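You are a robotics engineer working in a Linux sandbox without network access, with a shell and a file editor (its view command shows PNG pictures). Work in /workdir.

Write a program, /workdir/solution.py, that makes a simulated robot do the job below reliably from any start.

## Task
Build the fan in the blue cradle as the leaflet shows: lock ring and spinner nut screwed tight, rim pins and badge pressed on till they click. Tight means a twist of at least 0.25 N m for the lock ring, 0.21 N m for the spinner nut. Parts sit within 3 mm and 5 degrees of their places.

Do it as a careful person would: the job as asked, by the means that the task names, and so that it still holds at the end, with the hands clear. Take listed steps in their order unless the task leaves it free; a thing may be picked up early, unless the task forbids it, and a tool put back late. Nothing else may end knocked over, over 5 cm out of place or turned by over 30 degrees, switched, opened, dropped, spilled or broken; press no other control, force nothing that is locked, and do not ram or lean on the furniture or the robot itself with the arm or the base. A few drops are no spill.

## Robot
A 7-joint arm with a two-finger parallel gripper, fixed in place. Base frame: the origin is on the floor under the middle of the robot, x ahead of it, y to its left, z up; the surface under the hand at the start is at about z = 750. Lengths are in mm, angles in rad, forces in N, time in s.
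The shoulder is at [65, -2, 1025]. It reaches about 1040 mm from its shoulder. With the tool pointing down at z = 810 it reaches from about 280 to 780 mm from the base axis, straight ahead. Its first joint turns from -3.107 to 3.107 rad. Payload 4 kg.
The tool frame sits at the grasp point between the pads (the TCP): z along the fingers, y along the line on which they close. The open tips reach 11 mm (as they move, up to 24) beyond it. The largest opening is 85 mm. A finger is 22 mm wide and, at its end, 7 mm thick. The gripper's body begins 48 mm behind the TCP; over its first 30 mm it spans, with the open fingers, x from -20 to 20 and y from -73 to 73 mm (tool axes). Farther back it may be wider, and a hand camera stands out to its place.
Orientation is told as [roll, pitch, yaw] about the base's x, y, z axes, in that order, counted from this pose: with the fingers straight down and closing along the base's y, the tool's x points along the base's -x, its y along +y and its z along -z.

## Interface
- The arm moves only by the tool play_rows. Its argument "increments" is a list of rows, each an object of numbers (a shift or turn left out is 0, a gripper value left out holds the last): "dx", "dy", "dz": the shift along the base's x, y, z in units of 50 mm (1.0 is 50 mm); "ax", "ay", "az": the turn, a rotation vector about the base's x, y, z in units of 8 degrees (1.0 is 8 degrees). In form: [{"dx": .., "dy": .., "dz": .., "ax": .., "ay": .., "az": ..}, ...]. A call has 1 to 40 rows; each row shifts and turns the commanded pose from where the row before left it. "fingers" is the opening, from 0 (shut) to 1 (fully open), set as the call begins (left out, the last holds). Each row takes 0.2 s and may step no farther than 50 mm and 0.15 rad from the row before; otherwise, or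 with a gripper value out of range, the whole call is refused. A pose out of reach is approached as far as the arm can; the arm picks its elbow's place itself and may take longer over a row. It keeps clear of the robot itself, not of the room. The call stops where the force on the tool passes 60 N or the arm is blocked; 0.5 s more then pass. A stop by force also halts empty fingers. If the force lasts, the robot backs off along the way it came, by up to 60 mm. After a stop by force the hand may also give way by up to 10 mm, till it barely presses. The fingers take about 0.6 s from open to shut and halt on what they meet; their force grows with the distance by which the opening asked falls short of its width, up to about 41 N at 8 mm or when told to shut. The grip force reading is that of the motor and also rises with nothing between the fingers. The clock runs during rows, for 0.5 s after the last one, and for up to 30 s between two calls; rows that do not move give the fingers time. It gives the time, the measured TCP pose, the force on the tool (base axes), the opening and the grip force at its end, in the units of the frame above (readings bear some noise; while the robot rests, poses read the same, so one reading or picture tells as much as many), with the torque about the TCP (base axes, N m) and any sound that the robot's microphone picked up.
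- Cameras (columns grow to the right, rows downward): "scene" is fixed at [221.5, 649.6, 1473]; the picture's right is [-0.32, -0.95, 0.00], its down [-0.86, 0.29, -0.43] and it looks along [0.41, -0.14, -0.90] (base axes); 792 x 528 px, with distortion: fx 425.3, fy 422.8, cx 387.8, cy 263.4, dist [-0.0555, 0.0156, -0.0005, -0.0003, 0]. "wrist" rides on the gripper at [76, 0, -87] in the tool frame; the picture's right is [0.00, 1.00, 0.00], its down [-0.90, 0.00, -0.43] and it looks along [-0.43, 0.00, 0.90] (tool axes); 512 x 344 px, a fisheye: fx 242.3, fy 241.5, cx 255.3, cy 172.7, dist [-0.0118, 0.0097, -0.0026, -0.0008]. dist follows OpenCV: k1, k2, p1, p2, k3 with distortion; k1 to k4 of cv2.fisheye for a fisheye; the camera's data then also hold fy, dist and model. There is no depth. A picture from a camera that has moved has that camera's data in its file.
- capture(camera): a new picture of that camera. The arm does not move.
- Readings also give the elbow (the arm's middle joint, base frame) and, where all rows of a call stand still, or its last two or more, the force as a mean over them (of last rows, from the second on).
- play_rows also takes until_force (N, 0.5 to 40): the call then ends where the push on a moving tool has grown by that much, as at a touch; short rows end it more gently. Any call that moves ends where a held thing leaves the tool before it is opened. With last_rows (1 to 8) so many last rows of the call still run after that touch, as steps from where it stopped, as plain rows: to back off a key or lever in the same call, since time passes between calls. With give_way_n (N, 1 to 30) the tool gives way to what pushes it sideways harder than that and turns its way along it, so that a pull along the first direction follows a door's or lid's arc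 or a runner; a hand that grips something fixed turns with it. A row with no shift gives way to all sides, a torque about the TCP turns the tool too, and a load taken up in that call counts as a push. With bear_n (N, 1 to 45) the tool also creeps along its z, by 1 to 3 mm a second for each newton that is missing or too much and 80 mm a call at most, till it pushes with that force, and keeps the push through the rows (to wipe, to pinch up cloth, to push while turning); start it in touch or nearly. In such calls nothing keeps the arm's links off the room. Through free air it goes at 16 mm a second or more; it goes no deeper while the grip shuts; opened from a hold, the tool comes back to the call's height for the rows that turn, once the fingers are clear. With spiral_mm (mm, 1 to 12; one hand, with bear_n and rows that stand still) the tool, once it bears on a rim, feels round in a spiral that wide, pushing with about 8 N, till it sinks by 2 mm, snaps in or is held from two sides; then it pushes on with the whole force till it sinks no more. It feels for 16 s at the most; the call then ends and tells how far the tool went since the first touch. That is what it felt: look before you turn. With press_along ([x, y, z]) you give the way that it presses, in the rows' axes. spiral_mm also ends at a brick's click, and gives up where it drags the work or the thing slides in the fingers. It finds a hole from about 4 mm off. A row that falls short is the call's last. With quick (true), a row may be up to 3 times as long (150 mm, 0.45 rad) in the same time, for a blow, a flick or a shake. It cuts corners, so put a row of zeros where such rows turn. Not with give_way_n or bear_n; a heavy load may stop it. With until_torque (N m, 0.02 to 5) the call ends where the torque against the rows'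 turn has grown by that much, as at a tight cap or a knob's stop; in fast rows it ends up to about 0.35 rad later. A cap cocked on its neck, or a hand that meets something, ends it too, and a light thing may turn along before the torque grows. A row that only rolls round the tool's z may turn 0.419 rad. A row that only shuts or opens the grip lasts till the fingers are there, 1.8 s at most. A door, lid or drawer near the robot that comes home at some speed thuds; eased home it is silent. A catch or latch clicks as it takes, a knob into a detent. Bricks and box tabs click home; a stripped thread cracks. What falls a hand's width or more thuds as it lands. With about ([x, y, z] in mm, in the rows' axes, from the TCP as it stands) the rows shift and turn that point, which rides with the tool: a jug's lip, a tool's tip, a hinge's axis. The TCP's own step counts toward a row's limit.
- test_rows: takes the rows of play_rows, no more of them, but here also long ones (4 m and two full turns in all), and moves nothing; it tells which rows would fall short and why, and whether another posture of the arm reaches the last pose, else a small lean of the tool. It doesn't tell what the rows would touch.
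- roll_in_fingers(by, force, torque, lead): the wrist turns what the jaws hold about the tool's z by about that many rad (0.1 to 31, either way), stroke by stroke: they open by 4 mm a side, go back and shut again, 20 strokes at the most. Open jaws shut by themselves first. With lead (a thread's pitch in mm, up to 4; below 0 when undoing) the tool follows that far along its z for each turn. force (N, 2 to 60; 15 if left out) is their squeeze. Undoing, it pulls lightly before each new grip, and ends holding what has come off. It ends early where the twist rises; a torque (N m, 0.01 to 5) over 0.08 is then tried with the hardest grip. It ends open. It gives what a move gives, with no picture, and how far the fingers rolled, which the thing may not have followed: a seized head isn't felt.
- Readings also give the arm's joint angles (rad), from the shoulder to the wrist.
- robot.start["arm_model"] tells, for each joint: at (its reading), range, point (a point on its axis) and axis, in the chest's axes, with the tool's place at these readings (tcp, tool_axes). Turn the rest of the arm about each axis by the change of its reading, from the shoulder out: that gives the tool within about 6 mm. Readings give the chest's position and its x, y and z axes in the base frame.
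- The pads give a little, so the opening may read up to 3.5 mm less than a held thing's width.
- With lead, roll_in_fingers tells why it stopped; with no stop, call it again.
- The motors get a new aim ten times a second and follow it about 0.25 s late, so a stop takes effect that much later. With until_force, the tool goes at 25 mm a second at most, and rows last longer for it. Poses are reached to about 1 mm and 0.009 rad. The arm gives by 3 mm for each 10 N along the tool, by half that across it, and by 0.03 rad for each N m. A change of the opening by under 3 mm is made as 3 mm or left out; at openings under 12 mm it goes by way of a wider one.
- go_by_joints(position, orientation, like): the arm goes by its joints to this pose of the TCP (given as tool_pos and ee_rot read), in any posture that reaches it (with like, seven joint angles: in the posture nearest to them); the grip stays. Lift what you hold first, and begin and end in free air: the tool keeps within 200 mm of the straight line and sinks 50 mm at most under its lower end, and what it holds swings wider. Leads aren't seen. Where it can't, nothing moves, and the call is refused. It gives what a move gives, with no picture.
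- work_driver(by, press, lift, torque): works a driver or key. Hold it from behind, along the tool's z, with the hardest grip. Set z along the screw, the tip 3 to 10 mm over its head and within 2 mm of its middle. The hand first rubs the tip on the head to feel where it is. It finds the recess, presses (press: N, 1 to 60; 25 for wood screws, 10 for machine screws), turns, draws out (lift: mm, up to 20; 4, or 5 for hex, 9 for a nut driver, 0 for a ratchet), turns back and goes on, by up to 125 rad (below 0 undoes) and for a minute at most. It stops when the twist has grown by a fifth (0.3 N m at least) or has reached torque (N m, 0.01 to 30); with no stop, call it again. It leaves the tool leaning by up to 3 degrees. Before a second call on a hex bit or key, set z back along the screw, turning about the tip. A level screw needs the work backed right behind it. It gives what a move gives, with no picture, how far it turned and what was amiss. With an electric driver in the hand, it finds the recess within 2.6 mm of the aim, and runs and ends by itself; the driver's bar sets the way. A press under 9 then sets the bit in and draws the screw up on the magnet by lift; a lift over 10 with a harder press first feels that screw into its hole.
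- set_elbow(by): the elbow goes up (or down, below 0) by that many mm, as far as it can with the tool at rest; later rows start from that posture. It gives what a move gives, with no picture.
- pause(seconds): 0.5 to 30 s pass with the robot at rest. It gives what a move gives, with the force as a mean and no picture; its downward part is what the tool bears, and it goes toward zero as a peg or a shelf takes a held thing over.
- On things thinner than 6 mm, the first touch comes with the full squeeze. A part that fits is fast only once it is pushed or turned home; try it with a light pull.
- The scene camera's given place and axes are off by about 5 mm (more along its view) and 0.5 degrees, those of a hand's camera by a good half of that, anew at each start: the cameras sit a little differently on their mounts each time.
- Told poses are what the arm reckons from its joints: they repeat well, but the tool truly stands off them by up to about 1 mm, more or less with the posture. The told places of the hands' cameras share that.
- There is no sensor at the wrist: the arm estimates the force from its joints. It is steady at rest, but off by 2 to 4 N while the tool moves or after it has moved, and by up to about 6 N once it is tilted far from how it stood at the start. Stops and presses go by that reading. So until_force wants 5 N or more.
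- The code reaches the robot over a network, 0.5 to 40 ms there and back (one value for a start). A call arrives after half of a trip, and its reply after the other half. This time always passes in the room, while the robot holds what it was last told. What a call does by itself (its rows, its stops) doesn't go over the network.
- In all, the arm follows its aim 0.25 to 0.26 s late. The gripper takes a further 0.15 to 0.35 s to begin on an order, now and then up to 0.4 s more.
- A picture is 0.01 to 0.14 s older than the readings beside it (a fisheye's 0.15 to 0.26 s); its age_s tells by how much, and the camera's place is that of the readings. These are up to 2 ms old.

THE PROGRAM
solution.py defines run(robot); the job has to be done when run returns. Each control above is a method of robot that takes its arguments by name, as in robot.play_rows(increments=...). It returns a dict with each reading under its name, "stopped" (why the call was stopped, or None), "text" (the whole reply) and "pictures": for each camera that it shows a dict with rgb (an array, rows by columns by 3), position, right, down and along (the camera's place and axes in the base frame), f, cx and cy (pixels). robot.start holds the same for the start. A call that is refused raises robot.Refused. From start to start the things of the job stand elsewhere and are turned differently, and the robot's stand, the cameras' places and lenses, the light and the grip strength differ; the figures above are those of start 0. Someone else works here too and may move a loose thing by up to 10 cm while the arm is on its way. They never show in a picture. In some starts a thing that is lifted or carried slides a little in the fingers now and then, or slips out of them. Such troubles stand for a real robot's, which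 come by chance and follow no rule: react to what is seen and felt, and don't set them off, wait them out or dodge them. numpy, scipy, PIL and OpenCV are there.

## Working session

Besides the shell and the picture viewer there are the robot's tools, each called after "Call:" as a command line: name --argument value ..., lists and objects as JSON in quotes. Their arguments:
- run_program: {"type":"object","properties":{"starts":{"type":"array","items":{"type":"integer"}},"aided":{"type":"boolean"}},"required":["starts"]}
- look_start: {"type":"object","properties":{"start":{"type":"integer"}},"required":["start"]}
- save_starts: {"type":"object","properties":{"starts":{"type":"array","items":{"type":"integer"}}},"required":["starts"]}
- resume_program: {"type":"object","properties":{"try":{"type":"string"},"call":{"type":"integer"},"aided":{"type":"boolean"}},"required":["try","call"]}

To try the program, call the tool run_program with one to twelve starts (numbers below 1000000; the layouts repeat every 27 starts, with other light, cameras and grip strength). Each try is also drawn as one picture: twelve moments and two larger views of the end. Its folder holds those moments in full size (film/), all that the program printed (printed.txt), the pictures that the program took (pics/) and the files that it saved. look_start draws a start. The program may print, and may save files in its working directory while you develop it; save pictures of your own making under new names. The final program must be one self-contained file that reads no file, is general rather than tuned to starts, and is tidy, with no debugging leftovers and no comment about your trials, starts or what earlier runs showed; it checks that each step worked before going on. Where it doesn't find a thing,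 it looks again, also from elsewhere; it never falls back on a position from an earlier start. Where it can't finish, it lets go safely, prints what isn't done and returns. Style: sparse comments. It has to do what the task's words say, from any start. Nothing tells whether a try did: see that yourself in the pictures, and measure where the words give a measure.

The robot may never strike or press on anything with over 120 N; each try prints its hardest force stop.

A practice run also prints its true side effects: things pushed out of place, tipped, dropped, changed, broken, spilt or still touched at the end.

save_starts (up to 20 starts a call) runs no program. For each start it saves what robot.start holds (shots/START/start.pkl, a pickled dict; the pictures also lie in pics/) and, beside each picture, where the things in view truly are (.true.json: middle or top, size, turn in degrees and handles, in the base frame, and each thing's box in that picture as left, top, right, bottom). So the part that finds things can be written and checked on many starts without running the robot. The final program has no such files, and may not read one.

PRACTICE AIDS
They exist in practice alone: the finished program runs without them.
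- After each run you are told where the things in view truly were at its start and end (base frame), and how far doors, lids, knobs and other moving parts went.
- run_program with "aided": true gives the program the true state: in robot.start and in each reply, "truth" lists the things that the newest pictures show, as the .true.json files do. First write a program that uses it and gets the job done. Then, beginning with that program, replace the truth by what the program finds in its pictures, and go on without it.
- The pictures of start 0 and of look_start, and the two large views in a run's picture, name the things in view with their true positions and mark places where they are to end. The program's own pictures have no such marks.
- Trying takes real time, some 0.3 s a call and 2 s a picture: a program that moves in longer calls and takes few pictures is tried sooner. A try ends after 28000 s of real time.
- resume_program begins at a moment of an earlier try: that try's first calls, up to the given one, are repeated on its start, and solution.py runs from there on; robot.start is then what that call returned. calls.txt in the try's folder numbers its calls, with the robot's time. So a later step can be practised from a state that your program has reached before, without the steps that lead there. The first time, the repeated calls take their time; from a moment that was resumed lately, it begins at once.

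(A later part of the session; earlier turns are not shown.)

```bash
cd /workdir && wc -l src/*.py && cat src/f_hands.py
```

```text
   70 src/a_geom.py
  146 src/b_arm.py
  297 src/c_view.py
  249 src/d_parts.py
  280 src/e_cell.py
  275 src/f_hands.py
  333 src/g_job.py
 1650 total


# ---------------------------------------------------------------- taking and putting down

SIDES = np.arange(0, 360, 15) * DEG
STANDING_LEAN = 64 * DEG


class Grip:
    """A way to take a thing; `hold` is the thing's pose in the tool's axes once the fingers have shut."""

    def __init__(self, thing, spot, side, lean=0.0, cost=0.0, extra_width=0.0):
        self.width, self.opening = thing.kind.width + extra_width, thing.kind.opening + extra_width
        self.p, self.R = pinch(spot, side, lean, self.width)
        self.hold = (thing.p - self.p) @ self.R, self.R.T @ thing.R
        self.cost, self.widest, self.rise = cost, max(self.width + 3, 12), HOVER * UP


def grips(thing, leans=(0,)):
    """Grips on an upright thing, the hand leaning by so many degrees."""
    kind, spot = thing.kind, thing.p + UP * thing.kind.level
    if kind is REAR_GUARD:
        return [Grip(thing, spot + 102.7 * heading(a), a + s * np.pi / 2)
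                for a in thing.yaw + (np.arange(6) + 0.5) * SIXTH for s in (1, -1)]
    if kind is IMPELLER:
        between = [(min(136 + 0.3 * lean, 146), max(0, 7 - lean / 3.4), lean) for lean in leans if 0 <= lean <= 60]
        between += [(326, 0, lean) if lean else (316, -7, 0) for lean in leans if lean in (0, 36, 48, 60)]
        return [Grip(thing, spot + off * heading(side), side, lean * DEG, lean / 20) for a, off, lean in between
                for side in thing.yaw + (a + np.array([0, 120, 240])) * DEG]
    return [Grip(thing, spot + 8 * int(lean / 65) * heading(side), side, lean * DEG, abs(lean) / 20)
            for side in SIDES for lean in leans]


def racked_grips(pin):
    """Grips on a pin in the rack, off centre so that the fingers will clear the guard."""
    return [Grip(pin, pin.p + UP * PIN.level + off * heading(side), side, lean * DEG, abs(lean) / 20)
            for side in pin.yaw + SIDES for lean in (0, 12, -12) for off in (5, -5) if not pin.loose]


def standing_grip(pin):
    """The grip from behind with which a lying pin can be stood on its stem."""
    if abs(pin.tilt - np.pi / 2) > 8 * DEG:
        return []
    return [Grip(pin, vec((pin.p + 7.6 * pin.R[:, 2])[:2], BENCH + 1.5), pin.yaw, STANDING_LEAN)]


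def rough_grips(thing):
    """Grips that are good enough to take a thing elsewhere."""
    if thing.tumbled:
        return tumbled_grips(thing)
    found = lying_grips(thing) if thing.kind is PIN else grips(thing, (0, 12, 24, 36, 48, 60))
    # With a steep lean the hand can also come from the side, to get under the fan.
    for grip in [copy.copy(grip) for grip in found if grip.R[2, 0] > 0.7]:
        grip.rise, grip.cost = 16 * UP - 36 * heading(bearing(grip.R[:, 0])), grip.cost + 0.3
        found.append(grip)
    return found


def tumbled_grips(thing):
    found = grips(Thing(thing.kind, BENCH * UP, np.eye(3)), (-70, -60, -45, -30, -15, 0, 15, 30, 45, 60, 85))
    for grip in found:
        grip.p, grip.R = tool_for(grip.hold, thing.p, thing.R)
        grip.rise, grip.cost = 2 * HOVER * UP, grip.cost / 3 + 3 * abs(grip.R[2, 1])
    return [grip for grip in found if abs(grip.R[2, 1]) < 0.35 and grip.R[2, 2] < -0.4]


def lying_grips(thing):
    found, on_head = [], thing.tilt > 150 * DEG
    for side in thing.yaw + SIDES:
        skew = wrap(side - thing.yaw, np.pi)
        lengthwise = abs(skew) > 70 * DEG and not on_head
        skew = wrap(skew, np.pi / 2) if lengthwise else skew
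        middle = thing.p if lengthwise else thing.middle
        for off, lean in ((0, 0), (4, 0), (-4, 0), (8, 0), (-8, 0), (0, 15), (0, 30), (0, 45), (0, 60), (0, -15)):
            if on_head or abs(skew) < 46 * DEG:
                yaw = side + np.pi * (lean <= 0) if on_head else thing.yaw + skew
                squared = Thing(PIN, *resting(PIN, thing.middle, yaw, thing.tilt))
                spot = vec((middle + off * heading(side))[:2], BENCH + (3.5 if on_head else 1.5))
                cost = abs(off) / 30 + abs(lean) / 40 + abs(skew) * (not on_head) + lengthwise
                found.append(Grip(squared, spot, side, lean * DEG, cost, 9 * lengthwise))
    return found


def blind_grips(pin):
    """Grips on a pin of which only the place is known."""
    found = [Grip(pin, pin.middle - 3 * UP + off * heading(side), side, cost=abs(off) / 10)
             for side in SIDES for off in (0, 6, -6)]
    for grip in found:
        grip.opening, grip.widest = 32, 24
    return found


class Handler(Cell):
    """Picks things up and puts them down."""

    def comfort(self, p, R, opening, ignore, extra=(), rise=HOVER * UP):
        """From 0 (impossible) to 2: how easily the hand gets down to a pose and away again."""
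        ease = min(self.arm.ease(p, R), self.arm.ease(p + rise, R))
        if ease <= 0:
            return 0.0
        points = hand_skin(opening) @ R.T + p
        gap = 12.0 if points[:, 2].min() > BENCH - 3 else 0.0
        for share in (0, 0.5, 1):
            gap = self.room(points + share * rise, ignore, gap, extra)
            if gap < 0.8:
                return 0.0
        return min(1.0, 2 * ease) * (1 + np.sqrt(gap / 12) - 0.03 * abs(self.arm.polar(p, R)[5]))

    def ranked(self, thing, options, extra=()):
        """The possible grips with their worth, best first."""
        ignore = [thing] if thing.loose or thing.kind is PIN else self.fixed()
        if thing.tumbled:
            ignore += [other for other in self.things if other.kind in HOLLOW and other.distance(thing.p[None])[0] < 3]
        rated = [(self.comfort(grip.p, grip.R, grip.opening, ignore, extra, grip.rise), grip) for grip in options]
        rated = [(worth - grip.cost - 0.05 * norm(rotvec(grip.R @ self.arm.R.T)), grip) for worth, grip in rated if worth]
        return sorted(rated, key=lambda item: -item[0])

    def plan(self, thing, options, goals, ignore=(), rise=HOVER * UP):
        """The best grip and goal that go together, or None."""
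        best, chosen = -np.inf, None
        for worth, grip in self.ranked(thing, options):
            if worth + 1.65 < best:
                break
            for goal in goals:
                there = self.comfort(*tool_for(grip.hold, *goal), grip.opening, [thing, *ignore], rise=rise)
                if there and worth + there > best:
                    best, chosen = worth + there, (grip, goal)
        return chosen

    def free_spots(self, thing, extra=()):
        """Places on the bench with room for a thing, near and roomy ones first."""
        reach = norm((self.spots - self.arm.shoulder)[:, :2])
        spots = self.spots[(reach > 300) & (reach < 660)]
        others = [other for other in (*self.things, *extra) if other is not thing]
        gaps = np.min([other.distance(spots + h * UP) for other in others for h in (5, 35)], 0) - thing.kind.radius
        costs = norm(spots - thing.p) / 300 - np.minimum(gaps, 45) / 25
        return [spots[i] for i in np.argsort(costs) if gaps[i] > 18][:70]

    def plan_move(self, thing, good_grips, extra=()):
        """A grip and a free place where the thing can then be taken with one of good_grips, or None."""
        kind, options = thing.kind, self.ranked(thing, rough_grips(thing))[:8]
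        tilt = min(thing.tilt, 125 * DEG) * (kind is PIN)
        for enough in (1.75, 1.3, 0.5) if options else ():
            for spot in self.free_spots(thing, extra):
                for yaw in thing.yaw + np.array(sorted(wrap(SIDES[::2]), key=abs)):
                    there = Thing(kind, *resting(kind, spot, yaw, np.pi / 2 * (kind is PIN)))
                    if not any(self.comfort(g.p, g.R, g.opening, [thing], extra) > enough for g in good_grips(there)):
                        if len(kind.turns) == 1 and kind is not PIN:
                            break
                        continue
                    goal = resting(kind, spot, yaw, tilt)
                    for _, grip in options:
                        if self.comfort(*tool_for(grip.hold, *goal), grip.opening, [thing]) > enough - 0.2:
                            return grip, goal
        return None

    def holding(self):
        return self.held is not None and self.grasp.width - 4 < self.arm.width < self.grasp.widest

    def grab(self, thing, grip):
        """Goes down from over a grip, shuts the fingers and lifts."""
        arm = self.arm
        arm.move(grip.p + 0.55 * grip.rise, grip.R)
        if arm.feel(grip.p - arm.aim_p, 7, 3):
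            if (arm.p - grip.p) @ unit(grip.rise) > 2:
                arm.missed.append((grip.p, grip.R))
                raise Trouble(f"something is in the way at the {thing.kind.name}")
            arm.move(grip.p, grip.R)
        arm.grip(0)
        self.held, self.grasp = thing, grip
        self.hold = grip.hold[0] + (grip.p - arm.p) @ grip.R * [1, 0, 1], grip.hold[1]
        if self.holding():
            arm.shift(grip.rise, step=14)
        if not self.holding():
            raise Trouble(f"the {thing.kind.name} was not gripped")

    def take(self, thing, planner):
        """Looks at a thing and lifts it with the grip that the planner gives; gives the planner's goal."""
        arm, measured = self.arm, False
        for _ in range(6):
            plan = planner()
            if plan is None:
                return None
            grip, goal = plan
            arm.grip(grip.opening)
            if measured and norm(grip.p + grip.rise - arm.p) < 12 and norm(rotvec(grip.R @ arm.R.T)) < 0.3:
                self.grab(thing, grip)
                return goal
            self.travel(grip.p + grip.rise, grip.R)
            measured = self.locate(thing)
            if not measured:
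                self.seek(thing)
        raise Trouble(f"the {thing.kind.name} could not be measured")

    def release(self, up=HOVER):
        arm, thing = self.arm, self.held
        thing.p, thing.R = self.held_pose()
        # Easing the squeeze first keeps light parts from springing away.
        arm.grip(max(arm.width, self.grasp.width) + 1)
        arm.grip(self.grasp.opening)
        self.held = None
        arm.shift(up * UP, step=14)

    def put_down(self, p, R):
        thing = self.held
        self.travel(*tool_for(self.hold, p + 20 * UP, R))
        self.arm.feel(-26 * UP, 5, 1.5)
        self.release()
        thing.p, thing.R = resting(thing.kind, thing.middle, thing.yaw, np.pi / 2 * (thing.kind is PIN))
        thing.loose = True

    def lay_down(self):
        """Puts what the hand holds back where it lay, or on a free place."""
        thing = self.held
        goals = [resting(thing.kind, spot, yaw) for spot in self.free_spots(thing) for yaw in SIDES[::3]]
        for goal in [(thing.p, thing.R)] * (thing.loose and not thing.tumbled) + goals:
            if self.comfort(*tool_for(self.hold, *goal), self.grasp.opening, [thing]):
                return self.put_down(*goal)
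        raise Trouble(f"there is no place for the {thing.kind.name}")

    def rescue(self, pin, views):
        """Lays a pin on the bench that has come to rest on something; tells whether there was one to be had."""
        for rough in itertools.islice(self.perches(views, pin), 3):
            for place in self.perches(self.close_ups(rough), pin):
                pin.p, pin.R, pin.loose = place - PIN.middle * UP, np.eye(3), False
                for _, grip in self.ranked(pin, blind_grips(pin)):
                    self.arm.grip(grip.opening)
                    self.travel(grip.p + grip.rise, grip.R)
                    self.grab(pin, grip)
                    self.lay_down()
                    return True
        return False

    def seek(self, thing):
        """Finds a thing again: near its last place first, then on the whole bench."""
        place = vec(thing.p[:2], BENCH)
        for shift in (None, 0, -70, 70):
            if shift is None:
                chart = Chart(self.close_ups(place), place, 0, (150 + thing.kind.radius,) * 2)
            else:
                chart = self.chart(self.overviews(shift))
            for seen in self.search(chart, thing.kind, 1, thing):
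                thing.p, thing.R, thing.loose = seen.p, seen.R, True
                return
            if thing.kind is PIN and self.rescue(thing, chart.views):
                return
        self.things.remove(thing)
        raise Trouble(f"the {thing.kind.name} is not to be found")

    def move(self, thing, good_grips, extra=()):
        goal = self.take(thing, lambda: self.plan_move(thing, good_grips, extra))
        if goal:
            self.put_down(*goal)
        return goal is not None

    def fetch(self, thing, good_grips, goals, **options):
        """Takes a thing so that it can go to one of the goals, moving it first if need be."""
        for _ in range(4):
            goal = self.take(thing, lambda: self.plan(thing, [] if thing.tumbled else good_grips(thing), goals, **options))
            if goal:
                return goal
            if not thing.loose or good_grips is racked_grips or not self.move(thing, good_grips):
                break
        raise Trouble(f"the {thing.kind.name} cannot be reached")

    def check_hold(self, slack, least=0.0):
        """Measures how the held thing sits in the fingers, heeding shifts over `least`; tells whether it was seen."""
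        arm, kind, (p, R) = self.arm, self.held.kind, self.held_pose()
        view, pivot = self.look(), arm.p + (tip_reach(kind.width) - 5) * arm.R[:, 2]
        droops = [turn(a * DEG * unit(np.cross(UP, p - pivot))) for a in ((0, 2, 4, 6) if kind is REAR_GUARD else (0,))]
        q, Q, quality = max((fit([view], kind.pieces, pivot + droop @ (p - pivot), droop @ R, slack, (8, 6, 4, 3, 2, 2),
                                 spin(bearing(arm.R[:, 0])), pivot) for droop in droops), key=lambda found: found[2])
        if quality > 0.45 and norm(kind.skin @ (Q - R).T + q - p).max() > least:
            self.hold = (q - arm.p) @ arm.R, arm.R.T @ Q
        return quality > 0.45
```

```bash
cd /workdir && cat src/e_cell.py
```

```text
# ---------------------------------------------------------------- getting about and finding things

HOVER, MARGIN = 40.0, 16.0


def tool_for(hold, p, R):
    """The tool's pose that brings a thing held like `hold` to p, R."""
    tool = R @ hold[1].T
    return p - tool @ hold[0], tool


def any_between(things, a, b):
    return any(thing.distance(np.linspace(a, b, int(norm(b - a)) // 4)).min() < 0 for thing in things)


class Cell:
    """The arm among the things on the bench."""

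    def __init__(self, robot):
        self.robot, self.arm = robot, Arm(robot)
        self.mount = np.zeros(6)
        self.things, self.spots = [], []
        self.cradle = self.rack = self.held = self.grasp = self.hold = None

    def all(self, kind):
        return [thing for thing in self.things if thing.kind is kind]

    def fixed(self):
        return [thing for thing in self.things if not thing.loose]

    def held_pose(self):
        return self.arm.p + self.arm.R @ self.hold[0], self.arm.R @ self.hold[1]

    def room(self, points, ignore=(), enough=30.0, extra=()):
        """The gap between the points and the things, if it is less than enough."""
        gap = enough
        for thing in (*self.things, *extra):
            if thing is not self.held and thing not in ignore:
                near = norm(points - thing.p) < np.hypot(thing.kind.radius, thing.kind.height) + max(gap, 0)
                if near.any():
                    gap = min(gap, thing.distance(points[near]).min())
        return gap

    def clearance(self, p, R, enough=30.0):
        """The gap that the hand, with what it holds, leaves to the things and the bench."""
        skin = hand_skin(self.grasp.width if self.held else self.arm.opening)
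        if self.held:
            skin = np.vstack([skin, self.held.kind.skin @ self.hold[1].T + self.hold[0]])
        points = skin @ R.T + p
        return min(self.room(points, enough=enough), points[:, 2].min() - BENCH)

    def way_out(self, p, R):
        """Poses from p to where the hand can rise, which is a little aside if the fan overhangs it."""
        away = unit(vec((p - self.cradle.p)[:2], 0)) if self.cradle else 0
        poses, need = [], min(MARGIN, self.clearance(p, R) - 3)
        for out in range(0, 120, 15):
            poses.append((p + out * away, R))
            gaps = [self.clearance(p + out * away + h * UP, R, MARGIN + 3) for h in range(0, 140, 15)]
            if gaps[0] < need:
                break
            if min(gaps) >= gaps[0] - 3:
                return poses
        return poses[:1]

    def route(self, p, R):
        """The lowest clear way to a pose: up, round the base and down."""
        arm, room = self.arm, functools.partial(self.clearance, enough=MARGIN + 3)
        first, last = self.way_out(arm.aim_p, arm.aim_R), self.way_out(p, R)
        a, b = arm.polar(*first[-1], arm.reply["joint angles"][6]), arm.polar(*last[-1])
        leaving, arriving = (min(MARGIN, room(*poses[-1]) - 3) for poses in (first, last))
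        across = min(MARGIN, max(leaving, arriving) + 6) if norm(p - arm.aim_p) < 60 else MARGIN
        for cost in range(16):
            for pull in range(min(cost, 4) + 1):
                over = [c.copy() for c in (a, b)]
                for c in over:
                    c[1], c[2] = min(c[1], max(c[1] - 25 * pull ** 1.7, 380)), max(a[2], b[2]) + 22 * (cost - pull)
                legs = [arm.arc(c, d) for c, d in zip([a, *over], [*over, b])]
                if all(arm.span(*pose) < arm.longest and room(*pose) >= need
                       for i, need in ((1, across), (0, leaving), (2, arriving)) for pose in legs[i]):
                    return sum(legs, first[1:]) + last[-2::-1] or [(p, R)]
        raise Trouble("no clear way")

    def unwind(self):
        """Turns the upper arm back, which can wind up when the elbow passes over the shoulder."""
        arm = self.arm
        side = bearing(arm.p - arm.shoulder)
        near, far = (arm.shoulder + 55 * UP + reach * heading(side) for reach in (315, 400))
        if not arm.play(self.route(near, attitude(side))):
            arm.shift(max(near[2] - arm.p[2], 0) * UP)
        # With the upper arm upright it can spin without swinging the hand.
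        arm.note(self.robot.set_elbow(by=200))
        with contextlib.suppress(self.robot.Refused):
            arm.note(self.robot.go_by_joints(position=far.tolist(), orientation=[0, 0, float(wrap(side + np.pi))],
                                             like=arm.posture(far, attitude(side))[0].tolist()))
        arm.resync()

    def travel(self, p, R):
        arm = self.arm
        for tries in range(4):
            if tries == 2 or abs(arm.reply["joint angles"][2]) > 1.4:
                self.unwind()
            arm.play(self.route(p, R))
            if arm.reply["stopped"]:
                raise Trouble(f"stopped on the way ({arm.reply['stopped']})")
            arm.raise_elbow()
            if norm(arm.p - p) < 4 and norm(rotvec(arm.R @ R.T)) < 0.04:
                return
        arm.missed.append((p, R))
        raise Trouble("a pose was not reached")

    def look(self):
        arm = self.arm
        arm.rest()
        return View(self.robot.capture(camera="wrist")["pictures"]["wrist"], self.mount, arm.p, arm.R, arm.width)

    def look_down(self, target, height, side):
        """A picture from over a place, or from as near to that as the arm gets with ease."""
        inward = unit(vec((self.arm.shoulder - target)[:2], 0))
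        for back in range(0, 500, 25):
            for lean in (25 * DEG, 12 * DEG, 40 * DEG):
                R = attitude(side, lean)
                p = target + back * inward + height * UP - R @ LENS
                if self.arm.ease(p, R) > 0.3 and self.room(hand_skin(85) @ R.T + p) > 25:
                    self.travel(p, R)
                    return self.look()
        raise Trouble("no place to look from")

    def overviews(self, shift=0.0):
        cradle = self.cradle
        self.arm.grip(85)
        return [self.look_down(cradle.p + cradle.R @ vec(shift, v + shift, 0), 400, cradle.yaw) for v in (350, 0, -350)]

    def close_ups(self, place):
        """Two pictures of a place, far enough apart to show depth."""
        outward = bearing(place - self.arm.shoulder)
        self.arm.grip(85)
        return [self.look_down(place + 50 * heading(outward - s * np.pi / 2), 310, outward + 0.6 * s) for s in (-1, 1)]

    def chart(self, views, pitch=2.5):
        return Chart(views, self.cradle.p + 60 * self.cradle.R[:, 0], self.cradle.yaw, (340, 620), pitch)

    def find_cradle(self):
        arm, views = self.arm, []
        start = bearing(arm.p - arm.shoulder)
        for step in (-15, -45, -75, 15, -105, 45, -135):
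            self.travel(*arm.from_polar(vec(start + step * DEG, 330, 1080, 0, -0.44, 0)))
            views.append(self.look())
            found = Chart(views, arm.shoulder, 0, (750, 750), 5).peaks(CRADLE.marks, CRADLE.turns, 60, 1)
            if found and found[0][0] > (0.45 if len(views) < 3 else 0.2):
                return Thing(CRADLE, found[0][1], spin(found[0][2]))
        raise Trouble("the cradle was not found")

    def find_leaflet(self, views):
        chart = self.chart(views, 5)
        found = chart.peaks(LEAFLET.marks, self.cradle.yaw + np.arange(-42, 43, 3) * DEG, 100, 1)
        if found and found[0][0] > 0.4:
            _, edge, yaw = found[0]
            R = spin(yaw) @ turn([0, 26 * DEG, 0])
            self.things = [thing for thing in self.things if thing.kind is not LEAFLET]
            self.things.append(Thing(LEAFLET, edge + 96 * R[:, 0], R))

    def calibrate(self, overview):
        """Measures the cradle and the camera's mounting from pictures all round."""
        seed, views = self.cradle, [overview]
        middle = seed.p + seed.R @ vec(-72, 0, 165)
        outward = bearing(middle - self.arm.shoulder)
        stands = [(middle, outward + a * DEG, 0) for a in (-140, -47, 47, 140)]
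        stands += [(middle + s * 90 * seed.R[:, 1], seed.yaw + s * 70 * DEG, 20 * DEG) for s in (1, -1)]
        for p, side, lean in stands:
            if self.arm.ease(p, attitude(side, lean)) > 0:
                self.travel(p, attitude(side, lean))
                views.append(self.look())

        def scene(x):
            p, R = seed.p + x[6:9], spin(seed.yaw + x[9])
            for view in views:
                view.remount(x[:6])
            return [(view, kind.pieces, q, R) for view in views for kind, q in ((CRADLE, p), (RACK, p + R @ RACK_AT))]

        x, quality = solve(scene, [4, 4, 5, 0.01, 0.01, 0.01, 10, 10, 0, 0.1], (12, 10, 8, 6, 4, 3, 2, 2))
        if quality < 0.65:
            raise Trouble("the cradle could not be measured")
        self.mount = x[:6]
        self.cradle, self.rack = (Thing(kind, *item[2:]) for kind, item in zip((CRADLE, RACK), scene(x)))
        self.things = self.all(LEAFLET) + [self.cradle, self.rack]
        return views[1:]

    def search(self, chart, kind, count, but=None):
        """The likeliest things of a kind on a chart, leaving out what is known already, except `but`."""
        found = []
        for score, spot, yaw in chart.peaks(kind.marks, kind.turns, max(11, kind.radius), 2 * count + 10):
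            middle = (spot + UP * max(kind.middle, 6))[None]
            others = [thing for thing in self.things if thing is not but and thing.kind not in (CRADLE, RACK)]
            if score < 0.3 or any(thing.distance(middle)[0] < 0 for thing in others):
                continue
            screens = [thing for thing in others if thing.kind is PIN or not thing.loose and thing.kind.radius < 100]
            views = [view for view in chart.views if view.sees(middle) and not any_between(screens, middle[0], view.eye)]
            if views:
                views.sort(key=lambda view: norm(view.eye - spot))
                quality, thing = recognise(views[:4], kind, spot, yaw, self.room(middle, [but]) < 17)
                found.append((score * quality, thing))
        kept = []
        for worth, thing in sorted(found, key=lambda item: -item[0]):
            buried = any(base.distance(thing.middle[None])[0] < 3 for base in (self.rack, self.cradle))
            if worth > 0.33 and not buried and all(norm(thing.middle - other.middle) > 9 for other in kept):
                kept.append(thing)
        return kept[:count]

    def missing(self):
        return {kind: count - len(self.all(kind)) for kind, count in PARTS.items() if len(self.all(kind)) < count}

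    def add_found(self, chart):
        for kind, count in self.missing().items():
            self.things += self.search(chart, kind, count)

    def find_missing(self):
        for shift in (-70, 70, 0):
            if self.missing():
                self.add_found(self.chart(self.overviews(shift)))

    def survey(self):
        """Finds the cradle, the leaflet, all parts and the places where parts may be put down."""
        self.things = []
        self.cradle = self.find_cradle()
        views = self.overviews()
        self.find_leaflet(views)
        for _, spot, yaw in self.chart(views).peaks(CRADLE.marks, self.cradle.yaw + np.arange(-6, 7) * DEG, 60, 1):
            self.cradle = Thing(CRADLE, spot, spin(yaw))
        views += self.calibrate(views[1])
        for view in views:
            view.remount(self.mount)
        self.find_leaflet(views[:3])
        chart = self.chart(views)
        self.add_found(chart)
        self.find_missing()
        bare = chart.match([("bench", disc(0, 30, 0), True)], 0)[::10, ::10].ravel() > 0.75
        spots = chart.grid[::10, ::10].reshape(-1, 3)
        for thing in self.things:
            bare |= thing.loose & (norm(spots - thing.p) < thing.kind.radius + 15)
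        local = (spots - self.cradle.p) @ self.cradle.R
        self.spots = spots[bare & (local[:, 0] > RACK_AT[0] - 15) & (np.abs(local[:, 1]) < 470)]

    def locate(self, thing):
        """Measures a thing from where the hand stands; tells whether it was still there."""
        if thing.tumbled or not thing.loose:
            pieces = PIN.pieces[:1] if thing.kind is PIN else thing.kind.pieces
            p, _, quality = fit([self.look()], pieces, thing.p, thing.R, (0.7, 0.7, 0.3, 0, 0, 0), (3, 2, 2))
            thing.p, thing.loose = (p, thing.loose) if quality > 0.3 else (thing.p, True)
            return quality > 0.3
        propped = self.room(thing.middle[None], [thing]) < 17
        quality, seen = recognise([self.look()], thing.kind, thing.middle, thing.yaw, propped)
        others = [other for other in self.all(thing.kind) if other is not thing]
        if quality < 0.5 or any(norm(other.middle - seen.middle) < 9 for other in others):
            return False
        thing.p, thing.R = seen.p, seen.R
        return True

    def tumbles(self, views, thing):
        """The likeliest pose, if there is one, of a lost thing that has toppled or lies on others."""
        def allowed(places):
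            return np.min([places[:, 2] - BENCH - 4] + [other.distance(places) for other in others], 0) > 0

        others = [other for other in self.things if other is not thing and (other.loose or other.kind in (PIN, LEAFLET))]
        worth, seen = max(hunt(views, thing.kind, thing.p, allowed), key=lambda found: found[0])
        return [seen] if worth > 0.2 else []

    def perches(self, views, pin):
        """Places on top of other things where the pictures show what may be a lost pin."""
        known = [thing for thing in self.things if thing is not pin and thing.kind in (PIN, COLLAR, BADGE, LEAFLET)]
        sights = [[(view.eye, ray, size) for ray, size in view.specks("yellow")
                   if size > 2e-4 and not any_between(known, view.eye, view.eye + 800 * ray)] for view in views]
        for ones, others in itertools.combinations(sights, 2):
            for (a, u, s), (b, v, t) in itertools.product(ones, others):
                d, e = np.linalg.lstsq(np.stack([u, -v], 1), b - a, rcond=None)[0]
                place, areas = (a + d * u + b + e * v) / 2, vec(s * d * d, t * e * e)
                if (norm(a + d * u - place) < 2.5 and place[2] > BENCH + 9 and 60 < areas.min() <= areas.max() < 300
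                        and 0 < self.room(place[None], [pin]) < 26):
                    yield place
```

```bash
cd /workdir && cat src/g_job.py
```

```text
# ---------------------------------------------------------------- the job

SHAFT_TOP = 126.0
LEVELS = {REAR_GUARD: 60.0, RING: 64.0, COLLAR: 80.0, IMPELLER: 90.0, NUT: 112.0, FRONT_GUARD: 100.0, BADGE: 158.2}
ENTRIES = {REAR_GUARD: 79.0, RING: 79.0, FRONT_GUARD: 104.0, BADGE: 164.0}
THREAD_LENGTH, THREAD_PITCH = 7.0, 1.25
RIM_SWAY, ARM_GIVE, YIELD = 5.8, 0.1, 0.2
# Heights over the seat and the pushes allowed there; a part that needs more is not in its hole.
GRIPPED_PUSH = (-2.5, 2.5, 6, 6.5), (30, 14, 13, 9.5)
FINGER_PUSHES = {PIN: ((3, 4), (36, 16)), BADGE: ((3, 4), (50, 16))}
SLIDE = (0.3, 0.3, 3, 0.005, 0.005, 0.005)
SAGS = {REAR_GUARD: (2, 1, 2, 0.05, 0.05, 0.03), FRONT_GUARD: (1, 1, 1, 0.03, 0.03, 0.05)}
TORQUES = {RING: 0.5, NUT: 0.42}
PROBES = [np.zeros(3), *(r * heading(a * DEG) for r, step in ((1.2, 90), (2.2, 45)) for a in range(0, 360, step))]


class Job(Handler):
    """The steps of the leaflet."""

    def __init__(self, robot):
        super().__init__(robot)
        self.foot, self.lugs, self.tight_lugs = None, [0, 2, 4, 1, 3, 5], set()
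        self.mishaps = Trouble, robot.Refused

    def one(self, kind):
        if not self.all(kind):
            self.find_missing()
        if not self.all(kind):
            raise Trouble(f"the {kind.name} was not found")
        return self.all(kind)[0]

    def lower(self, p, R, entry, slop=2.5, force=6.0):
        """Feels the held thing down to a pose, from where it begins to engage; tells whether it got there."""
        arm = self.arm
        for probe in PROBES:
            arm.move(*tool_for(self.hold, p + probe + (entry + 2.5) * UP, R))
            arm.feel(-(entry + 2.5 + slop) * UP, force, 1.2)
            if not self.holding():
                raise Trouble(f"the {self.held.kind.name} left the fingers")
            high = self.held_pose()[0][2] - p[2]
            if high < slop:
                return True
            arm.shift(max(entry + 3 - high, 1) * UP, step=8, free=False)
        return False

    def outward(self, p):
        """From the fan's axis toward p, 1 long at the lugs."""
        return vec((p - self.foot)[:2], 0) / LUG_CIRCLE

    def press(self, tip, p, limits, idle):
        """Pushes the tool's point `tip` down to p till something clicks; tells whether it did.

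        To keep the push straight, the hand swings along as the fan tips in its cradle, makes up for the
        arm's outward give under load and yields to what side force is left.
        """
        arm, R, tipped = self.arm, self.arm.aim_R, 0.0
        aim, inward = arm.aim_p + R @ tip, unit(vec((arm.shoulder - p)[:2], 0))
        for _ in range(60):
            high, (*aside, push) = (arm.p + arm.R @ tip - p)[2], arm.force - idle
            if arm.clicked() or push > np.interp(high, *limits) or high < -14:
                break
            tipped = max(tipped, ramp(high, 6.5, 0.5) * (push > 2), ramp(push, 9, 13))
            aim = aim + vec(YIELD * (push > 9) * vec(aside), -1.0 if push > 19 else -1.6)
            sway = self.outward(p) * RIM_SWAY * tipped
            tilted = turn(np.cross(UP, sway) / 95) @ R
            if not arm.play([(aim + sway + ARM_GIVE * push * inward - tilted @ tip, tilted)], free=False):
                break
        return arm.clicked()

    def press_home(self, kind, top, side):
        """Presses a part that stands in its place with the shut fingertips; `top` is where its top is to end."""
        arm, tip, top = self.arm, tip_reach(0) * UP, top + 4 * self.outward(top)
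        R = max((attitude(side + a) for a in (0, np.pi)), key=lambda R: min(arm.ease(top - R @ tip, R), 0.2))
        arm.grip(0)
        self.travel(top + 20 * UP - R @ tip, R)
        arm.move(top + 8 * UP - R @ tip, step=6)
        clicked = self.press(tip, top, FINGER_PUSHES[kind], arm.force)
        arm.move(top + 3 * UP - R @ tip, R, step=5, free=False)
        arm.shift(25 * UP, step=14)
        return clicked

    def inspect(self, thing, pieces=None, slack=(2, 2, 3, 0.02, 0.02, 0.06)):
        """Measures a part of the fan from two sides; gives the quality of the fit."""
        arm, kind, views = self.arm, thing.kind, []
        arm.grip(85)
        outward = bearing(self.foot - arm.shoulder)
        sides = sorted((outward - 0.8, outward + 0.8), key=lambda side: -heading(side) @ arm.R[:, 0])
        height, lean = (235, 18 * DEG) if kind.radius > 100 else (max(thing.p[2] - BENCH, 120) + 50, 0)
        for side in sides:
            self.travel(vec(self.foot[:2], BENCH + height) - 60 * np.sin(lean) * heading(side), attitude(side, lean))
            views.append(self.look())
        slack = vec(slack[:5], slack[5] * (len(kind.turns) > 1))
        thing.p, thing.R, quality = fit(views, pieces or kind.pieces, thing.p, thing.R, slack)
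        return quality

    def sits(self, thing):
        """Whether a part is seen in its place on the fan."""
        thing.loose = False
        quality = self.inspect(thing)
        off = thing.p - self.foot - LEVELS.get(thing.kind, 0) * UP
        if quality < 0.2 or norm(off[:2]) > 4 or not -4 < off[2] < 2.5 or thing.tilt > 4 * DEG:
            return False
        if thing.kind is not REAR_GUARD:
            self.foot = vec((self.foot + 0.6 * off)[:2], self.foot[2])
        return True

    def confirm(self, thing):
        if not self.sits(thing) and not self.sits(thing):
            raise Trouble(f"the {thing.kind.name} does not sit in its place")

    def racked(self):
        return [pin for pin in self.all(PIN) if not pin.loose and pin.p[2] < BENCH + 30]

    def stand_pin(self, p, R):
        """Puts the held pin into a hole of the rack, right down, since a pin that is let fall may jump out."""
        pin, rack = self.held, self.rack
        self.travel(*tool_for(self.hold, p + 27 * UP, R))
        seen, _, quality = fit([self.look()], RACK.pieces, rack.p, rack.R, (1, 1, 1, 0, 0, 0), (3, 2, 2))
        if not self.lower(p + (seen - rack.p) * (quality > 0.3), R, 11, 3, 5):
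            raise Trouble("the pin did not go into the rack")
        self.release()
        pin.p, pin.R, pin.loose = p, rack.R, False
        if not self.locate(pin):
            self.seek(pin)
            raise Trouble("the pin did not stay in the rack")

    def rack_pin(self, pin):
        """Stands a lying pin in the rack, where it can be taken from above."""
        holes = [hole for hole in (self.rack.p + self.rack.R @ h for h in RACK_HOLES)
                 if all(norm(other.p - hole) > 5 for other in self.racked())]
        goals = [(hole, spin(a)) for hole in holes for a in SIDES]
        p, R = self.fetch(pin, standing_grip, goals, ignore=[self.rack])
        if not self.check_hold((0.4, 0.2, 0.4, 0.02, 0.02, 0.02)):
            raise Trouble("the pin sits badly in the fingers")
        self.stand_pin(p, R)

    def rack_pins(self):
        """Racks all the pins that can be reached for now."""
        for _ in range(3):
            for pin in sorted((pin for pin in self.all(PIN) if pin.loose), key=lambda pin: norm(pin.p - self.arm.p)):
                self.attempt(self.rack_pin, pin)

    def clear_way(self):
        """Moves parts aside that could not be taken once the guard overhangs them."""
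        fan = [Thing(FAN, self.cradle.p, self.cradle.R)]
        for thing in self.things:
            if thing.loose and thing.kind.radius < 100 and norm(thing.p - self.cradle.p) < 260:
                good_grips = standing_grip if thing.kind is PIN else grips
                if all(self.comfort(g.p, g.R, g.opening, [thing], fan) < 1.5 for g in good_grips(thing)):
                    self.move(thing, good_grips, fan)

    def fit_motor(self):
        motor, self.foot = self.one(MOTOR), self.cradle.p + 10 * UP
        p, R = self.fetch(motor, grips, [(self.foot, self.cradle.R @ spin(a * DEG)) for a in (90, -90)])
        self.travel(*tool_for(self.hold, p + 44 * UP, R))
        self.check_hold((*SLIDE[:5], 0.08), 2.0)
        if not self.lower(p, R, 27, force=8):
            raise Trouble("the motor did not go into the cradle")
        self.release(75)
        self.confirm(motor)

    def put_on(self, kind, turns, rest=0.0):
        """Lowers a part over the shaft, to `rest` above its final place."""
        thing, arm = self.one(kind), self.arm
        place = self.foot + (LEVELS[kind] + rest) * UP
        clear = max(SHAFT_TOP, ENTRIES.get(kind, 0), 135 * (kind is FRONT_GUARD)) + 16 - LEVELS[kind] - rest
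        p, R = self.fetch(thing, grips, [(place, spin(a)) for a in turns], ignore=self.fixed(), rise=clear * UP)
        self.travel(*tool_for(self.hold, p + clear * UP, R))
        if kind not in SAGS:
            self.check_hold(SLIDE, 2.0)
        elif not self.check_hold(SAGS[kind]):
            raise Trouble(f"the {kind.name} sits badly in the fingers")
        entry = ENTRIES.get(kind, SHAFT_TOP) - LEVELS[kind] - rest
        arm.move(*tool_for(self.hold, p + clear * UP, R), step=8)
        arm.move(*tool_for(self.hold, p + (entry + 4) * UP, R), step=8, until_force=8)
        if not self.lower(p, R, entry):
            raise Trouble(f"the {kind.name} did not go on")
        return thing

    def slide_on(self, kind, turns=SIDES[::2], rest=0.0):
        thing = self.put_on(kind, turns, rest)
        self.release(40 if kind in (FRONT_GUARD, BADGE) else 70)
        self.confirm(thing)

    def roll(self, thing, by, **options):
        """Screws the part between the fingers on or off; tells why that stopped early, if it did."""
        arm, lead = self.arm, np.sign(by) * THREAD_PITCH
        reply = arm.note(self.robot.roll_in_fingers(by=by, force=20, lead=lead, **options))
        arm.resync()
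        arm.opening = arm.width
        thing.p = thing.p - UP * abs(reply["fingers rolled"]) / (2 * np.pi) * lead
        return reply["stopped"]

    def screw_on(self, kind):
        thing, arm, seat = self.one(kind), self.arm, self.foot + LEVELS[kind] * UP
        if thing.loose or not self.locate(thing):
            self.put_on(kind, SIDES[::2], THREAD_LENGTH)
            thing.p, thing.R = self.held_pose()
            self.held, thing.loose = None, False
        else:
            p, R = tool_for(self.hold, thing.p, thing.R)
            arm.grip(self.grasp.opening)
            self.travel(p + 70 * UP, R)
            arm.feel(p - arm.aim_p, 7, 3)
        for _ in range(5):
            stopped = self.roll(thing, 31.0, torque=TORQUES[kind])
            if stopped:
                break
            # The strokes swing the elbow aside, so each round starts from the same stance.
            stance = arm.polar(*tool_for(self.hold, thing.p, thing.R))
            arm.play(arm.arc(arm.polar(arm.p, arm.R, arm.reply["joint angles"][6]), stance))
            arm.raise_elbow()
        tight = "torque asked for" in str(stopped)
        if tight and thing.p[2] > seat[2] + 3:
            # A stop before the seat means that it is cocked.
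            self.roll(thing, -12.0)
            tight = False
        arm.grip(self.grasp.opening)
        arm.shift((70 if kind is RING else 40) * UP, step=14)
        if not (self.sits(thing) or self.sits(thing)) or not tight:
            raise Trouble(f"the {kind.name} did not get tight")

    def fit_rear_guard(self):
        self.slide_on(REAR_GUARD, self.one(MOTOR).yaw + np.arange(6) * SIXTH)

    def fit_front_guard(self):
        rear = self.one(REAR_GUARD)
        if self.one(FRONT_GUARD).loose:
            self.inspect(rear, REAR_GUARD.pieces[2:], (1, 1, 1, 0.01, 0.01, 0.06))
        self.slide_on(FRONT_GUARD, rear.yaw + np.arange(6) * SIXTH)

    def next_pin(self):
        """The racked pin that is easiest to take."""
        if not self.racked():
            self.find_missing()
            self.rack_pins()
        if not self.racked():
            raise Trouble("no pin is at hand")
        return max(self.racked(), key=lambda pin: max((worth for worth, _ in self.ranked(pin, racked_grips(pin))), default=-9))

    def insert_pin(self, lug, hole):
        """Brings a pin into a lug and pushes as hard as the fingers can hold it."""
        arm, guard, pin = self.arm, self.one(FRONT_GUARD), self.next_pin()
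        _, R = self.fetch(pin, racked_grips, [(hole, spin(guard.yaw + a)) for a in SIDES])
        self.travel(*tool_for(self.hold, hole + 28 * UP, R))
        seen, _, quality = fit([self.look()], FRONT_GUARD.pieces[3 + lug::6], guard.p, guard.R, (2, 2, 0.4, 0, 0, 0), (6, 4, 3, 2, 2))
        for probe in PROBES[:5]:
            spot = hole + (seen - guard.p) * (quality > 0.4) + probe
            arm.move(*tool_for(self.hold, spot + 13 * UP, R), step=8)
            idle = arm.force
            # Circling lets the stem find the tab's hole and draw it over the lug's.
            circle = [spot + max(5.5, 11 - i) * UP + 0.9 * heading(i * SIXTH) * (3 < i < 16) for i in range(17)]
            arm.play([tool_for(self.hold, p, R) for p in circle], free=False)
            clicked = self.press(self.hold[0], spot, GRIPPED_PUSH, idle)
            entered = self.held_pose()[0][2] < spot[2] - 1.5
            stays = clicked or entered and lug in self.tight_lugs
            arm.move(*tool_for(self.hold, spot + (-1.5 if clicked else 3 if stays else 14) * UP, R), step=5, free=False)
            if stays:
                self.release()
                pin.p, pin.R = spot + 5 * UP * (not clicked), R
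                return pin
            if entered:
                self.tight_lugs.add(lug)
                break
        self.stand_pin(pin.p, pin.R)
        raise Trouble("a pin did not go into its hole")

    def fit_pin(self):
        arm, guard, lug = self.arm, self.one(FRONT_GUARD), self.lugs.pop(0)
        self.lugs.append(lug)
        hole, arm.sounds = guard.p + guard.R @ vec(LUG_CIRCLE * heading(lug * SIXTH)[:2], 4), ""
        pin = self.insert_pin(lug, hole)
        if not arm.clicked() and not self.press_home(PIN, vec(pin.p[:2], hole[2] + 11), guard.yaw + lug * SIXTH):
            self.seek(pin)
            raise Trouble("a pin did not click")
        pin.p[2] = hole[2]
        self.lugs.remove(lug)

    def fit_badge(self):
        self.arm.sounds = ""
        if self.one(BADGE).loose or not self.sits(self.one(BADGE)):
            self.slide_on(BADGE, rest=1.0)
        if not self.arm.clicked() and not self.press_home(BADGE, self.foot + (LEVELS[BADGE] + 11) * UP, bearing(self.arm.R[:, 0])):
            raise Trouble("the badge did not click")

    def recover(self):
        """Frees the hand, lays down what it holds and looks for what it has lost."""
        arm, thing = self.arm, self.held
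        arm.rest()
        arm.resync()
        if thing and not self.holding():
            self.release(0)
        for _ in range(8):
            if self.clearance(arm.p, arm.R) < 10:
                arm.feel(20 * UP, 12, 4)
        with contextlib.suppress(*self.mishaps):
            if self.held:
                self.lay_down()
        if self.held:
            arm.feel((BENCH - arm.p[2]) * UP, 6, 5)
            self.release()
        with contextlib.suppress(*self.mishaps):
            if thing:
                self.seek(thing)

    def attempt(self, step, *details):
        """Runs a step; if it fails, clears up and tells why."""
        try:
            step(*details)
        except self.mishaps as trouble:
            self.recover()
            return str(trouble)
        return None

    def build(self):
        steps = [("finding the parts", self.survey), ("racking the pins", self.rack_pins), ("motor", self.fit_motor),
                 ("racking the last pins", self.rack_pins), ("clearing the cradle's surroundings", self.clear_way),
                 ("rear guard", self.fit_rear_guard), ("lock ring", self.screw_on, RING),
                 ("shaft collar", self.slide_on, COLLAR), ("impeller", self.slide_on, IMPELLER),
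                 ("spinner nut", self.screw_on, NUT), ("front guard", self.fit_front_guard),
                 *((f"rim pin {n + 1}", self.fit_pin) for n in range(6)), ("badge", self.fit_badge)]
        failures = 0
        while steps and failures < 5:
            trouble = self.attempt(*steps[0][1:])
            steps, failures = (steps, failures + 1) if trouble else (steps[1:], 0)
        self.arm.feel(HOVER * UP, 10, 10)
        print(f"Stopped: {trouble}. Not done: {', '.join(step[0] for step in steps)}." if steps else "The fan is built.")


def run(robot):
    Job(robot).build()
```

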